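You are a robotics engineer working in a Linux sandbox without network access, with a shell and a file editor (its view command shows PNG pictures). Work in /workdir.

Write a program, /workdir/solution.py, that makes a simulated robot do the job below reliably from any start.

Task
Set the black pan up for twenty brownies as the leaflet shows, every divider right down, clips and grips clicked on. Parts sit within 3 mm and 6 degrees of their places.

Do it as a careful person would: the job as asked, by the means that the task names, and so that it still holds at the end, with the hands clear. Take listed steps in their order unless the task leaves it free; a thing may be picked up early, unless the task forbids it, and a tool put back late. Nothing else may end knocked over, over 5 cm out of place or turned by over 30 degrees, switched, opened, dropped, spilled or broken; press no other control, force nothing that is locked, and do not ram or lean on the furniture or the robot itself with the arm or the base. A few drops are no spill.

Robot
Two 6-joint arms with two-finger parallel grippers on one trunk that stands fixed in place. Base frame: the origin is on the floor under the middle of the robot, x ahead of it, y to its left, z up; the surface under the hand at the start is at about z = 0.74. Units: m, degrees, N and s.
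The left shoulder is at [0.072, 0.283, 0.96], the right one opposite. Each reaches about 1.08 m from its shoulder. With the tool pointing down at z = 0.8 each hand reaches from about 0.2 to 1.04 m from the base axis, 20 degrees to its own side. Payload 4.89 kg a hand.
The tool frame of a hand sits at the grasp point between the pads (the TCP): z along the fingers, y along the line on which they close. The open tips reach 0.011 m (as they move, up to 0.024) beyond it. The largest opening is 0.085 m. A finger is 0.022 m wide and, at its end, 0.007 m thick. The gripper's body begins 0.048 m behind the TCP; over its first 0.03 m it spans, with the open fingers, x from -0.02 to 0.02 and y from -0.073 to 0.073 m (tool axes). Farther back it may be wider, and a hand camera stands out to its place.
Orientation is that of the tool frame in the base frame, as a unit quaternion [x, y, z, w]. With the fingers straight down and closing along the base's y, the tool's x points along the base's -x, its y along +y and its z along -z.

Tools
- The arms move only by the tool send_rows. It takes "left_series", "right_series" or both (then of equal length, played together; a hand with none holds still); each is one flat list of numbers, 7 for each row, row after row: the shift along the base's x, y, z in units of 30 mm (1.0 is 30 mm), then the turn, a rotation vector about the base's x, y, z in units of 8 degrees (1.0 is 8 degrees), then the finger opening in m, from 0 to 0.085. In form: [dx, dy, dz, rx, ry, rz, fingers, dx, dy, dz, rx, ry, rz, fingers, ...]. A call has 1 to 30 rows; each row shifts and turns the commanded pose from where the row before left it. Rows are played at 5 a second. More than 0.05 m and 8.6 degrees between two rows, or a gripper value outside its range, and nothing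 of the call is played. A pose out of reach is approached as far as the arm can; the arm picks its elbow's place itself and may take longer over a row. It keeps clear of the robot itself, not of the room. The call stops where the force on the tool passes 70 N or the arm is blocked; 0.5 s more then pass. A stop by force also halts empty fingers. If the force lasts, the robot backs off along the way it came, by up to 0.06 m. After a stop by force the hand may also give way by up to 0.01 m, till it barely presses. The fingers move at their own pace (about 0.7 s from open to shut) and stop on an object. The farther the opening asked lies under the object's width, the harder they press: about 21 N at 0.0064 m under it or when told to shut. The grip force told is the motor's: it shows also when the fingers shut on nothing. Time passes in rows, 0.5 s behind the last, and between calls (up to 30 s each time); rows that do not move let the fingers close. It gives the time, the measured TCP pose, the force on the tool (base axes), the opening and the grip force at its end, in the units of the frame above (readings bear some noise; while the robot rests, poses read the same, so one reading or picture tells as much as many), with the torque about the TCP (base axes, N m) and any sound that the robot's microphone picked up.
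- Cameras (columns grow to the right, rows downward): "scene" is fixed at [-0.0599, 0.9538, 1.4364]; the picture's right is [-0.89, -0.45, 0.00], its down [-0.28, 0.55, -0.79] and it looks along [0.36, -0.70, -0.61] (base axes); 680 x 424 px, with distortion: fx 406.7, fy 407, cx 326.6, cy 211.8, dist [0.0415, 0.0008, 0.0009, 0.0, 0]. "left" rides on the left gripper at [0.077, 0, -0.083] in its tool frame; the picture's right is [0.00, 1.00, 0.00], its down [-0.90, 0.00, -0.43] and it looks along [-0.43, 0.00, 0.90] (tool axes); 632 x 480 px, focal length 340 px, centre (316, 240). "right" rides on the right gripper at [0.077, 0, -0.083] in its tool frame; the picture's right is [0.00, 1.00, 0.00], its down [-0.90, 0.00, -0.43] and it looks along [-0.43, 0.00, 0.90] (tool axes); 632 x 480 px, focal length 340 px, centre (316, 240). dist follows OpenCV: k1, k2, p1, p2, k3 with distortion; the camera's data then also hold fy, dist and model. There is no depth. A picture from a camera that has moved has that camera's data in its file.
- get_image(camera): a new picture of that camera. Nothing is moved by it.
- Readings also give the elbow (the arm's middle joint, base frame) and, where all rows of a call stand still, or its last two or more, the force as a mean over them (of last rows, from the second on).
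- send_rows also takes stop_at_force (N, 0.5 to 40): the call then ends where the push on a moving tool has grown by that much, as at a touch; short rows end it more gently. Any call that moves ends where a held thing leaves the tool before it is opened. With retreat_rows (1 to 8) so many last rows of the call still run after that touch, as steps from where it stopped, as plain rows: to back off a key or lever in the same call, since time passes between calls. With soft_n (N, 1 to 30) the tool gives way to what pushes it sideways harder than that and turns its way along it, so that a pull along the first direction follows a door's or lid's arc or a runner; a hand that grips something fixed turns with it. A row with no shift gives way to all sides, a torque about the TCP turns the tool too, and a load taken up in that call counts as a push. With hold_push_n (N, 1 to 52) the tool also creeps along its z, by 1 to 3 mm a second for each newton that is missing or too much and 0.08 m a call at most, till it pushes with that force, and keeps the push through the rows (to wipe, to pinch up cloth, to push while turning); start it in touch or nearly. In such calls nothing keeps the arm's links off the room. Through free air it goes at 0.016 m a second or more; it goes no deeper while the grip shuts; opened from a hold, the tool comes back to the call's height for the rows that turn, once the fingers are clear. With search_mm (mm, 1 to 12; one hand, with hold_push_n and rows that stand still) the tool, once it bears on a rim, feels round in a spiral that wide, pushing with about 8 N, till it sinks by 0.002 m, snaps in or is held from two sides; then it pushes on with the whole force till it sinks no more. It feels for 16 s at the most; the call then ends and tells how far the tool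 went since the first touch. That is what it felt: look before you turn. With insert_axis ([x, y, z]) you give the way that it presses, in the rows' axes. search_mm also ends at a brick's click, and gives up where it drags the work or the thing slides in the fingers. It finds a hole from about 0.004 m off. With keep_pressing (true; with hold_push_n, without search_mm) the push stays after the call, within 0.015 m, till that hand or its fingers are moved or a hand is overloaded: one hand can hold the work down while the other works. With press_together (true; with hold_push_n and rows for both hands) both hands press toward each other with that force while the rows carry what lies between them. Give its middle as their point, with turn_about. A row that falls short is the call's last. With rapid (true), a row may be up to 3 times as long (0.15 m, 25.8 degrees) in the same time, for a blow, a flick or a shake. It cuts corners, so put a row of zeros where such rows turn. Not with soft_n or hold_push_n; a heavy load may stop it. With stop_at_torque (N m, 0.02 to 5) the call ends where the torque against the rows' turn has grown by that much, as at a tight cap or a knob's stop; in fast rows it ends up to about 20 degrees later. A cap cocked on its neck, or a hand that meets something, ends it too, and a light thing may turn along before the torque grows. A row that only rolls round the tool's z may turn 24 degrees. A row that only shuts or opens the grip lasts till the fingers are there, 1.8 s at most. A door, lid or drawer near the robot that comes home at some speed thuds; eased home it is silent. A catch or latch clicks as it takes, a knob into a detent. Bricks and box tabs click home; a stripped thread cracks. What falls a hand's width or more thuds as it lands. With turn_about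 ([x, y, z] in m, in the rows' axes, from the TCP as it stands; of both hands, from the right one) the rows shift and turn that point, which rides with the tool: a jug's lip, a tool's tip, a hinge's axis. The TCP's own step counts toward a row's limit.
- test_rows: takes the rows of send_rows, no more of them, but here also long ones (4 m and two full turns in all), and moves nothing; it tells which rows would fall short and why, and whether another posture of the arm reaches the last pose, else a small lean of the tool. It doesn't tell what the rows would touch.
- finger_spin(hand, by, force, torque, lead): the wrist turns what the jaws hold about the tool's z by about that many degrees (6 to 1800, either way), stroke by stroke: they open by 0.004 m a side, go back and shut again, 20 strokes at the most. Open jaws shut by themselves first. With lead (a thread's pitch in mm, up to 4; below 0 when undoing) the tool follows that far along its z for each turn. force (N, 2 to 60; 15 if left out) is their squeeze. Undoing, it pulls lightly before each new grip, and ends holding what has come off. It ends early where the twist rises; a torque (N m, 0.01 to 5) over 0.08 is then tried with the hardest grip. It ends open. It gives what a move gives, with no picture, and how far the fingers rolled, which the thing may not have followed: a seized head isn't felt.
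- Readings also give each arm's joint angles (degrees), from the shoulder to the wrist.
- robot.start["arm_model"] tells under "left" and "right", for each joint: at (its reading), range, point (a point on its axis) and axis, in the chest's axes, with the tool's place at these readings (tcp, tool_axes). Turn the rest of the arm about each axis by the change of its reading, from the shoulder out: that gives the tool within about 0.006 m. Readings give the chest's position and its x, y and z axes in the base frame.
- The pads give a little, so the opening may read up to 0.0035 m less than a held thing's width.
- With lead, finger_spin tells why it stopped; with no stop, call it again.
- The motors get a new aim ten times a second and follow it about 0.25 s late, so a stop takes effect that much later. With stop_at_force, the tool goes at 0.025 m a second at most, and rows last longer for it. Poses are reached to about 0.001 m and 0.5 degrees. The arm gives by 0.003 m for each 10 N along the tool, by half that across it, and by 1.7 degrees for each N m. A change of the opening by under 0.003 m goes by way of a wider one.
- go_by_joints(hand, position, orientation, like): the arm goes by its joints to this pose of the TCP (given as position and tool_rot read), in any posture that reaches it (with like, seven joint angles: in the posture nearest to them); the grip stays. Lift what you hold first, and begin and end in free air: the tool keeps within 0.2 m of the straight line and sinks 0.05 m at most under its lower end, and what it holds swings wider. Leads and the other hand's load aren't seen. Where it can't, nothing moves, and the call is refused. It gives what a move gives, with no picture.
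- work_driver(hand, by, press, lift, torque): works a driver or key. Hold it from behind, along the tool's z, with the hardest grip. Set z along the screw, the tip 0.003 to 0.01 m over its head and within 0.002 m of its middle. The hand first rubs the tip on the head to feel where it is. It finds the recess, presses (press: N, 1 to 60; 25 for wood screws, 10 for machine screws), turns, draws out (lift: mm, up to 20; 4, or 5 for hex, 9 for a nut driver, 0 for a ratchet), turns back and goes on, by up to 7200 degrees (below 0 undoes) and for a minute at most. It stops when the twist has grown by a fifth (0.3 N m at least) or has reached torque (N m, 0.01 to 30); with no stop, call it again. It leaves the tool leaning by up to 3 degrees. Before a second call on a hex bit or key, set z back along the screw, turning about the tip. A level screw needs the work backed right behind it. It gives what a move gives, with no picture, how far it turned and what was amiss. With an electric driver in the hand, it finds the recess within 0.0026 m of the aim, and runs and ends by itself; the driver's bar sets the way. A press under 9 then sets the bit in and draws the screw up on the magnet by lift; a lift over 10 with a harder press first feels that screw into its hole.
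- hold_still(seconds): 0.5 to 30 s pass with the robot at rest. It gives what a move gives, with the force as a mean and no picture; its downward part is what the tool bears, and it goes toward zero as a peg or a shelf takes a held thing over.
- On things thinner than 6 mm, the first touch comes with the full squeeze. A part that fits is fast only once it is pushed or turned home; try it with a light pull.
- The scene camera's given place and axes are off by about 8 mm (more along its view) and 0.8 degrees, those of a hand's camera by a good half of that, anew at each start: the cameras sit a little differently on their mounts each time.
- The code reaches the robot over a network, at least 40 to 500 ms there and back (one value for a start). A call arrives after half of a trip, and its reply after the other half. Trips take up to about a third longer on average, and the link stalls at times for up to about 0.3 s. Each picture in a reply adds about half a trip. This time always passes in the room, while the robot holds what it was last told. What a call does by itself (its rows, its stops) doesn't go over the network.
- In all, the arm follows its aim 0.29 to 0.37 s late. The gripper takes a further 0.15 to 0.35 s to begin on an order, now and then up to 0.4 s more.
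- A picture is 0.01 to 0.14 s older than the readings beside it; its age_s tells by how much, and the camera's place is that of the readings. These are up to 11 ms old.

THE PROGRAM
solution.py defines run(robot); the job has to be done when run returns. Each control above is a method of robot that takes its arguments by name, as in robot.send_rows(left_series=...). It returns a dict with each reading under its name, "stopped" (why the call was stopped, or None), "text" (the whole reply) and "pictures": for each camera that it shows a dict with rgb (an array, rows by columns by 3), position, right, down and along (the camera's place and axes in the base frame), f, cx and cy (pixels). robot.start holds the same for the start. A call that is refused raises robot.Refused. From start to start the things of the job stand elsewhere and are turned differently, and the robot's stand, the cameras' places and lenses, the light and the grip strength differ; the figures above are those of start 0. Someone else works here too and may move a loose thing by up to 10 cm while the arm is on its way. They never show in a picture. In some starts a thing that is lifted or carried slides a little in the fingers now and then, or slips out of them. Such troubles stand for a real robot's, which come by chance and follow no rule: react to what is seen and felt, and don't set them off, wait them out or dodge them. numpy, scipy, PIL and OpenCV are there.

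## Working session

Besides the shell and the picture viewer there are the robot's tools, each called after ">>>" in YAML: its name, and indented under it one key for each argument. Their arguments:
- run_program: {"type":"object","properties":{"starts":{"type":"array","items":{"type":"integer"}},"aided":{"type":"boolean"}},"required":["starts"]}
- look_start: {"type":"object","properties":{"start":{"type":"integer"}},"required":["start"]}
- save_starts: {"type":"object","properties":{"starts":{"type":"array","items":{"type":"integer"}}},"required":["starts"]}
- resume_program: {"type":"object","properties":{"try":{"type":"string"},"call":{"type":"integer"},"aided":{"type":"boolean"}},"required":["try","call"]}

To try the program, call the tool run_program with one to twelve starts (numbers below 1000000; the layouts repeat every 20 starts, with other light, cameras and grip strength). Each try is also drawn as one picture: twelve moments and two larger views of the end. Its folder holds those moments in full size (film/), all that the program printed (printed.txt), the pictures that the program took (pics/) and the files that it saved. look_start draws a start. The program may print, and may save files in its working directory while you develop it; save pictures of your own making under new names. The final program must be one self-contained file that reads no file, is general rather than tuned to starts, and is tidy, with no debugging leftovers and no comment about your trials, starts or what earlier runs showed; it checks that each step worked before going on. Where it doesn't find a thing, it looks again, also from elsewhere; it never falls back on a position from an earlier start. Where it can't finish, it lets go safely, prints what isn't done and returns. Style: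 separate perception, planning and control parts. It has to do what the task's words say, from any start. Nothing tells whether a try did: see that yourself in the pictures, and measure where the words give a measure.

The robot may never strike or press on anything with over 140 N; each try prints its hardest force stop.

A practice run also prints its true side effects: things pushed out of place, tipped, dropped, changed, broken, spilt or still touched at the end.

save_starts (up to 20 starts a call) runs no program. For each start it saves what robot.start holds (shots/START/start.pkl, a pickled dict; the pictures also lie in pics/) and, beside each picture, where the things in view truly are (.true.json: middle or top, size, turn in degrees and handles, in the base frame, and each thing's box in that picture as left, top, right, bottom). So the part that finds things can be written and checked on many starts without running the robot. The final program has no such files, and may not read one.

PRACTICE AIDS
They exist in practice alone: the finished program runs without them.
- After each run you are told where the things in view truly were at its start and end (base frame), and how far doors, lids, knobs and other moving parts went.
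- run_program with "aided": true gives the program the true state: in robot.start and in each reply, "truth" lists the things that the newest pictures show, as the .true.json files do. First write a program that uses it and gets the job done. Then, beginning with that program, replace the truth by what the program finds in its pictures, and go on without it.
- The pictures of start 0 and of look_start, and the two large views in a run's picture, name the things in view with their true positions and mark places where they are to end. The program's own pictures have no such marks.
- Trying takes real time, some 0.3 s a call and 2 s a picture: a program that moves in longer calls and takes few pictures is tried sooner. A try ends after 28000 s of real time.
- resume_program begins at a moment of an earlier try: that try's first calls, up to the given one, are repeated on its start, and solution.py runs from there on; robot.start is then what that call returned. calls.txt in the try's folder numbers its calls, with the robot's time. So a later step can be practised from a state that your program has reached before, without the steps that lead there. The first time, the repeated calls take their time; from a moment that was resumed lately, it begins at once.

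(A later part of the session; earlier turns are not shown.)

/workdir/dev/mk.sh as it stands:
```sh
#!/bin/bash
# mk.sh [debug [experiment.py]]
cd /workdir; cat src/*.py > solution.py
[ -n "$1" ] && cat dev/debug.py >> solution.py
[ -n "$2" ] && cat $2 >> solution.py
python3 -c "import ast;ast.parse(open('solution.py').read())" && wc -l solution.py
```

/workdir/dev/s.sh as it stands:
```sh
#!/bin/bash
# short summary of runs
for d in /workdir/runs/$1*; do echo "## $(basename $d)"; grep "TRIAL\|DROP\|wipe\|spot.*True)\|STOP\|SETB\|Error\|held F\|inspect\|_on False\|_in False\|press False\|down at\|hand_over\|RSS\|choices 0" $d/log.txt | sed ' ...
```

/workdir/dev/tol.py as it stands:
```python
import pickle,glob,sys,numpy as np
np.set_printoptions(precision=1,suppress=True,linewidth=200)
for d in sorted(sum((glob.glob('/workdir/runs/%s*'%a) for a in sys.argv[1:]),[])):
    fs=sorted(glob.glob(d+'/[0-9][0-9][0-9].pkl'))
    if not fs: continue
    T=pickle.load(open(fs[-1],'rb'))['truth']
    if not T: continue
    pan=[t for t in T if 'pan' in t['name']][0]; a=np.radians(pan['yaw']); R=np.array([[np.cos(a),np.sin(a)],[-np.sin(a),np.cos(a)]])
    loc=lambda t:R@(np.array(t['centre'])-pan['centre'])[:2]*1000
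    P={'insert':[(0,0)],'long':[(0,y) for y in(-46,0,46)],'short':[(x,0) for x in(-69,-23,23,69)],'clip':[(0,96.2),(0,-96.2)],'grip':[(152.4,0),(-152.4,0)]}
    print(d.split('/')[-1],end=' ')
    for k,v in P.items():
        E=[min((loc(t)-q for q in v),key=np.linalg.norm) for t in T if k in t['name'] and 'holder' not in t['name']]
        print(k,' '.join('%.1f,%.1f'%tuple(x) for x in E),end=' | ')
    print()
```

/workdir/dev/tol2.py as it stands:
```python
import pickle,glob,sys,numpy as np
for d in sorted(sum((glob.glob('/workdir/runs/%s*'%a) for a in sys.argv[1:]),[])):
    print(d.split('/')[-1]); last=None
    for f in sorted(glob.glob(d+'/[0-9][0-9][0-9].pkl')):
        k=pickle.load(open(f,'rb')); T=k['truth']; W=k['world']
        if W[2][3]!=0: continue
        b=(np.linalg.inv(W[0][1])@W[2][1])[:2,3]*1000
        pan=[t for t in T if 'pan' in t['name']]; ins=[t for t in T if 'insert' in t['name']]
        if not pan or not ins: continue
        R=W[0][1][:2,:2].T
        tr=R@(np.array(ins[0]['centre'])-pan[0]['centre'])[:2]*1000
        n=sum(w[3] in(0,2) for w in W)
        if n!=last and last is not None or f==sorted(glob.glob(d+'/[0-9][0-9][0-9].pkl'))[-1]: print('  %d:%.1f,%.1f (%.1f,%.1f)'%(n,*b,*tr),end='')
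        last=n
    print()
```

>>> run_program:
  starts: [34,28,22,39]
  aided: true

```text
start 34: the program ran to its end; ended at 687 s after 419 calls; force stops 0; side effects: none; picture: runs/036_start34/film.png
truly, at the start (base frame, m): square-cornered baking pan middle [0.493, 0.145, 0.768], turned -86.0 degrees; lifting insert middle [0.486, 0.429, 0.78], turned 2.0 degrees; long divider middle [0.495, -0.277, 0.768], turned -115.0 degrees; long divider middle [0.525, -0.291, 0.768], turned -115.0 degrees; long divider middle [0.555, -0.305, 0.768], turned -115.0 degrees; short divider middle [0.375, -0.222, 0.768], turned -115.0 degrees; short divider middle [0.405, -0.236, 0.768], turned -115.0 degrees; short divider middle [0.435, -0.25, 0.768], turned -115.0 degrees; short divider middle [0.465, -0.264, 0.768], turned -115.0 degrees; rim clip middle [0.327, 0.143, 0.748], turned 143.0 degrees; handle grip middle [0.328, 0.243, 0.749], turned 20.0 degrees; rim clip middle [0.316, 0.013, 0.748], turned -14.0 degrees; handle grip middle [0.311, -0.085, 0.749], turned -87.0 degrees; strip holder middle [0.465, -0.264, 0.751], turned -115.0 degrees; leaflet middle [0.794, 0.083, 0.873], turned -91.0 degrees
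truly, at the end (base frame, m): square-cornered baking pan middle [0.493, 0.145, 0.768], turned -86.0 degrees; lifting insert middle [0.492, 0.145, 0.787], turned -86.0 degrees; long divider middle [0.538, 0.148, 0.77], turned -86.0 degrees; long divider middle [0.493, 0.144, 0.77], turned -86.0 degrees; long divider middle [0.446, 0.142, 0.77], turned -86.0 degrees; short divider middle [0.487, 0.214, 0.77], turned -176.0 degrees; short divider middle [0.49, 0.168, 0.77], turned -176.0 degrees; short divider middle [0.494, 0.122, 0.77], turned -176.0 degrees; short divider middle [0.497, 0.076, 0.77], turned -176.0 degrees; rim clip middle [0.397, 0.138, 0.799], turned 94.0 degrees; handle grip middle [0.482, 0.297, 0.797], turned 94.0 degrees; rim clip middle [0.588, 0.152, 0.799], turned -86.0 degrees; handle grip middle [0.504, -0.007, 0.797], turned -86.0 degrees
The pan is set up.

start 28: the program ran to its end; ended at 753 s after 416 calls; force stops 0; side effects: none; picture: runs/036_start28/film.png
truly, at the start (base frame, m): square-cornered baking pan middle [0.475, 0.224, 0.768], turned -81.0 degrees; lifting insert middle [0.429, 0.635, 0.78], turned -123.0 degrees; long divider middle [0.454, -0.115, 0.768], turned -79.0 degrees; long divider middle [0.487, -0.109, 0.768], turned -79.0 degrees; long divider middle [0.519, -0.102, 0.768], turned -79.0 degrees; short divider middle [0.325, -0.141, 0.768], turned -79.0 degrees; short divider middle [0.357, -0.135, 0.768], turned -79.0 degrees; short divider middle [0.39, -0.128, 0.768], turned -79.0 degrees; short divider middle [0.422, -0.122, 0.768], turned -79.0 degrees; rim clip middle [0.259, 0.251, 0.748], turned -120.0 degrees; handle grip middle [0.277, 0.401, 0.749], turned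 65.0 degrees; rim clip middle [0.264, 0.13, 0.748], turned -61.0 degrees; handle grip middle [0.246, 0.047, 0.749], turned 87.0 degrees; strip holder middle [0.422, -0.122, 0.751], turned -79.0 degrees; leaflet middle [0.723, 0.181, 0.873], turned -89.0 degrees
truly, at the end (base frame, m): square-cornered baking pan middle [0.475, 0.224, 0.768], turned -81.0 degrees; lifting insert middle [0.476, 0.224, 0.787], turned -82.0 degrees; long divider middle [0.521, 0.231, 0.77], turned -81.0 degrees; long divider middle [0.43, 0.217, 0.77], turned -82.0 degrees; long divider middle [0.476, 0.224, 0.77], turned -82.0 degrees; short divider middle [0.466, 0.292, 0.77], turned -171.0 degrees; short divider middle [0.472, 0.247, 0.77], turned -172.0 degrees; short divider middle [0.479, 0.202, 0.77], turned -172.0 degrees; short divider middle [0.486, 0.156, 0.77], turned -172.0 degrees; rim clip middle [0.38, 0.21, 0.799], turned -82.0 degrees; handle grip middle [0.452, 0.375, 0.797], turned 99.0 degrees; rim clip middle [0.57, 0.239, 0.799], turned -81.0 degrees; handle grip middle [0.498, 0.074, 0.797], turned 98.0 degrees
The pan is set up.

start 22: the program ran to its end; ended at 751 s after 465 calls; force stops 0; side effects: none; picture: runs/036_start22/film.png
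truly, at the start (base frame, m): square-cornered baking pan middle [0.467, 0.15, 0.768], turned -95.0 degrees; lifting insert middle [0.464, 0.493, 0.78], turned 80.0 degrees; long divider middle [0.465, -0.218, 0.768], turned -111.0 degrees; long divider middle [0.495, -0.23, 0.768], turned -111.0 degrees; long divider middle [0.526, -0.242, 0.768], turned -111.0 degrees; short divider middle [0.341, -0.171, 0.768], turned -111.0 degrees; short divider middle [0.372, -0.183, 0.768], turned -111.0 degrees; short divider middle [0.403, -0.194, 0.768], turned -111.0 degrees; short divider middle [0.434, -0.206, 0.768], turned -111.0 degrees; rim clip middle [0.263, 0.217, 0.748], turned -179.0 degrees; handle grip middle [0.29, 0.354, 0.749], turned -16.0 degrees; rim clip middle [0.245, 0.165, 0.748], turned -18.0 degrees; handle grip middle [0.259, 0.043, 0.749], turned 160.0 degrees; strip holder middle [0.434, -0.206, 0.751], turned -111.0 degrees; leaflet middle [0.732, 0.064, 0.873], turned -82.0 degrees
truly, at the end (base frame, m): square-cornered baking pan middle [0.467, 0.151, 0.768], turned -95.0 degrees; lifting insert middle [0.468, 0.151, 0.787], turned 84.0 degrees; long divider middle [0.422, 0.155, 0.77], turned -96.0 degrees; long divider middle [0.468, 0.151, 0.77], turned -96.0 degrees; long divider middle [0.513, 0.146, 0.77], turned -95.0 degrees; short divider middle [0.465, 0.128, 0.77], turned 175.0 degrees; short divider middle [0.461, 0.082, 0.77], turned 174.0 degrees; short divider middle [0.47, 0.174, 0.77], turned 174.0 degrees; short divider middle [0.474, 0.22, 0.77], turned 174.0 degrees; rim clip middle [0.371, 0.16, 0.799], turned 85.0 degrees; handle grip middle [0.481, 0.302, 0.797], turned -96.0 degrees; rim clip middle [0.562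, 0.141, 0.799], turned -95.0 degrees; handle grip middle [0.452, -0.001, 0.797], turned -95.0 degrees
Setback: the short divider slipped out of the fingers
The pan is set up.

start 39: the program ran to its end; ended at 622 s after 421 calls; force stops 0; side effects: none; picture: runs/036_start39/film.png
truly, at the start (base frame, m): square-cornered baking pan middle [0.464, 0.176, 0.768], turned -101.0 degrees; lifting insert middle [0.439, 0.554, 0.78], turned 39.0 degrees; long divider middle [0.48, -0.195, 0.768], turned -74.0 degrees; long divider middle [0.512, -0.186, 0.768], turned -74.0 degrees; long divider middle [0.544, -0.177, 0.768], turned -74.0 degrees; short divider middle [0.353, -0.23, 0.768], turned -74.0 degrees; short divider middle [0.385, -0.222, 0.768], turned -74.0 degrees; short divider middle [0.417, -0.213, 0.768], turned -74.0 degrees; short divider middle [0.449, -0.204, 0.768], turned -74.0 degrees; rim clip middle [0.249, 0.247, 0.748], turned -96.0 degrees; handle grip middle [0.29, 0.343, 0.749], turned -166.0 degrees; rim clip middle [0.258, 0.062, 0.748], turned 138.0 degrees; handle grip middle [0.259, -0.033, 0.749], turned 9.0 degrees; strip holder middle [0.449, -0.204, 0.751], turned -74.0 degrees; leaflet middle [0.724, 0.125, 0.873], turned -95.0 degrees
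truly, at the end (base frame, m): square-cornered baking pan middle [0.464, 0.176, 0.768], turned -101.0 degrees; lifting insert middle [0.464, 0.175, 0.787], turned 79.0 degrees; long divider middle [0.51, 0.166, 0.77], turned 79.0 degrees; long divider middle [0.42, 0.185, 0.77], turned 79.0 degrees; long divider middle [0.465, 0.176, 0.77], turned 79.0 degrees; short divider middle [0.479, 0.243, 0.77], turned -11.0 degrees; short divider middle [0.469, 0.198, 0.77], turned -11.0 degrees; short divider middle [0.46, 0.153, 0.77], turned -12.0 degrees; short divider middle [0.451, 0.108, 0.77], turned -12.0 degrees; rim clip middle [0.37, 0.195, 0.799], turned -101.0 degrees; handle grip middle [0.494, 0.325, 0.797], turned -101.0 degrees; rim clip middle [0.558, 0.157, 0.799], turned 78.0 degrees; handle grip middle [0.433, 0.026, 0.797], turned -102.0 degrees
The pan is set up.
```

```bash
cd /workdir && python3 dev/tol.py 036 && python3 dev/tol2.py 036 && dev/s.sh 036 | head -50; grep -A14 "TRIAL slide" runs/036_start34/log.txt | grep "TRIAL\|feel\|click" | cut -c1-170
```

```text
036_start22 insert -0.1,1.0 | long -0.1,0.8 -0.1,1.0 1.0,0.3 | short 0.1,0.0 0.3,0.0 -0.2,1.0 -0.3,1.0 | clip -0.6,-0.2 1.7,-0.7 | grip 0.8,0.8 0.3,-1.7 | 
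036_start28 insert 0.2,1.0 | long 0.3,0.5 -0.1,0.5 0.2,1.0 | short 0.4,1.7 -0.2,0.6 -0.6,0.5 -0.1,0.2 | clip -1.0,0.2 0.0,-0.0 | grip -0.3,0.9 -0.6,-0.7 | 
036_start34 insert -0.1,-1.0 | long 0.1,-0.9 1.0,-0.1 -0.3,-1.1 | short -0.3,-1.2 -0.2,-1.4 0.0,-0.6 0.1,-0.8 | clip 0.3,-0.1 -0.4,-0.9 | grip 0.0,-0.4 -0.0,0.4 | 
036_start39 insert 1.0,0.2 | long 1.0,1.1 -0.4,1.1 -0.2,1.0 | short 0.4,1.9 0.5,0.7 0.3,0.5 0.2,0.2 | clip -0.7,0.3 0.7,-0.3 | grip 0.4,1.0 0.8,-1.8 | 
036_start22
  2:-1.1,-0.1 (0.0,0.0)  3:-0.5,0.1 (0.0,0.0)  4:-0.2,-0.2 (0.1,-1.0)  5:-0.0,-0.7 (0.1,-1.0)  6:-0.1,-1.0 (0.1,-1.0)  7:0.0,-0.7 (0.1,-1.0)  8:-0.0,-0.7 (0.1,-1.0)  9:0.0,-0.8 (0.0,0.0)  10:-0.1,-0.9 (0.0,0.0)  11:-0.1,-0.7 (0.1,-1.0)  12:-0.1,-1.0 (0.1,-1.0)  12:-0.0,-0.7 (0.1,-1.0)
036_start28
  2:-0.3,0.0 (-0.2,-1.0)  3:-0.4,-0.6 (-0.2,-1.0)  4:-0.1,-0.3 (-0.2,-1.0)  5:-0.3,-0.4 (-0.2,-1.0)  6:-0.4,-0.3 (-0.2,-1.0)  7:-0.3,-0.4 (-0.2,-1.0)  8:-0.3,-0.4 (-0.2,-1.0)  9:-0.4,-0.4 (0.0,0.0)  10:-0.5,-0.4 (0.0,0.0)  11:-0.4,-0.4 (-0.1,-1.0)  12:-0.3,-0.4 (-0.1,-1.0)  12:-0.4,-0.4 (-0.1,-1.0)
036_start34
  2:-1.2,0.2 (0.0,0.0)  3:-0.2,0.2 (0.0,0.0)  4:-0.0,0.3 (0.1,1.0)  5:-0.7,0.5 (0.1,1.0)  6:-0.7,0.5 (0.1,1.0)  7:-0.7,0.5 (0.1,1.0)  8:-0.7,0.7 (0.1,1.0)  9:-0.7,0.5 (0.1,1.0)  10:-0.7,0.6 (0.1,1.0)  11:-0.8,0.5 (0.1,1.0)  12:-0.7,0.5 (0.1,1.0)  12:-0.8,0.4 (0.1,1.0)
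036_start39
  2:-0.5,0.1 (-1.0,-0.2)  3:-0.4,-0.2 (0.0,0.0)  4:-0.1,-0.2 (-1.0,-0.2)  5:-0.5,-0.6 (-1.0,-0.2)  6:-0.3,-0.6 (-1.0,-0.2)  7:-0.3,-0.6 (-1.0,-0.2)  8:-0.3,-0.5 (-1.0,-0.2)  9:-0.3,-0.6 (-1.0,-0.2)  10:-1.1,-0.5 (-1.0,-0.2)  11:-1.1,-0.5 (-1.0,-0.2)  12:-1.2,-0.5 (-1.0,-0.2)  12:-0.3,-0.6 (-1.0,-0.2)
## 036_start22
 378.7 SETBACK in move the short divider slipped out of the fingers
 395.8   spot short divider True 0.81/959 0.81/960 err [ 1.  -0.2  0.2] yaw -0.1 tilt 83.2/84 13s  [386.  -89.2 757.2]
 441.6  hand_over [-47.    4.1 -11.3   6.2] [ 42.6  -3.9  15.3 -50.3] at [-0.   0.  46.5]
 482.7   inspect 0.93/284 [-0.4  0.   0.2  0.  -0.   0. ] err [-0.3  0.2 -0.6] yaw -0.1 tilt 0.5/1
 614.2 TRIAL slide 0.005
 650.3 TRIAL slide 0.008
 688.2 TRIAL slide 0.005
 723.8 TRIAL slide 0.009000000000000001
 751.3 RSS 404 CPU 114
The pan is set up.
## 036_start28
 591.8 TRIAL slide 0.005
 632.9 TRIAL slide 0.008
 678.1 TRIAL slide 0.005
 723.4 TRIAL slide 0.009000000000000001
 752.8 RSS 398 CPU 89
The pan is set up.
## 036_start34
 532.3 TRIAL slide 0.005
 566.2 TRIAL slide 0.008
 607.1 TRIAL slide 0.005
 650.6 TRIAL slide 0.009000000000000001
 687.2 RSS 398 CPU 87
The pan is set up.
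## 036_start39
 486.3 TRIAL slide 0.005
 516.8 TRIAL slide 0.008
 552.6 TRIAL slide 0.005
 589.8 TRIAL slide 0.009000000000000001
 621.8 RSS 398 CPU 86
The pan is set up.
 532.3 TRIAL slide 0.005
 541.9     feel 9 True [  0.3   0.2 -13.2   0.   -0.2   0.1] [-1.7, 0.2, 1.3] [0.03, 0.0, -0.01]
 541.9   click_on True [ 0.2 -0.2  5.2  0.   0.2 -0.1] snap
 566.2 TRIAL slide 0.008
 577.7     feel 9 True [  0.2   0.2 -16.4   0.2  -0.    0.3] [0.4, 0.7, 2.5] [-0.01, 0.08, 0.0]
 577.7   click_on True [-0.2  0.1  8.4 -0.2 -0.  -0.3] snap
 607.1 TRIAL slide 0.005
 619.1     feel 9 True [  0.3  -0.4 -13.5   0.2  -0.1  -0. ] [0.2, 0.3, 1.3] [-0.04, -0.04, 0.0]
 619.1   click_on True [0.3 0.5 5.5 0.2 0.1 0. ] snap
 650.6 TRIAL slide 0.009000000000000001
 664.8     feel 9 True [  0.4  -0.4 -17.4  -0.   -0.    0.2] [0.1, -0.5, 0.3] [0.05, -0.06, -0.03]
 664.8   click_on True [-0.4 -0.4  9.4  0.  -0.  -0.2] snap
```

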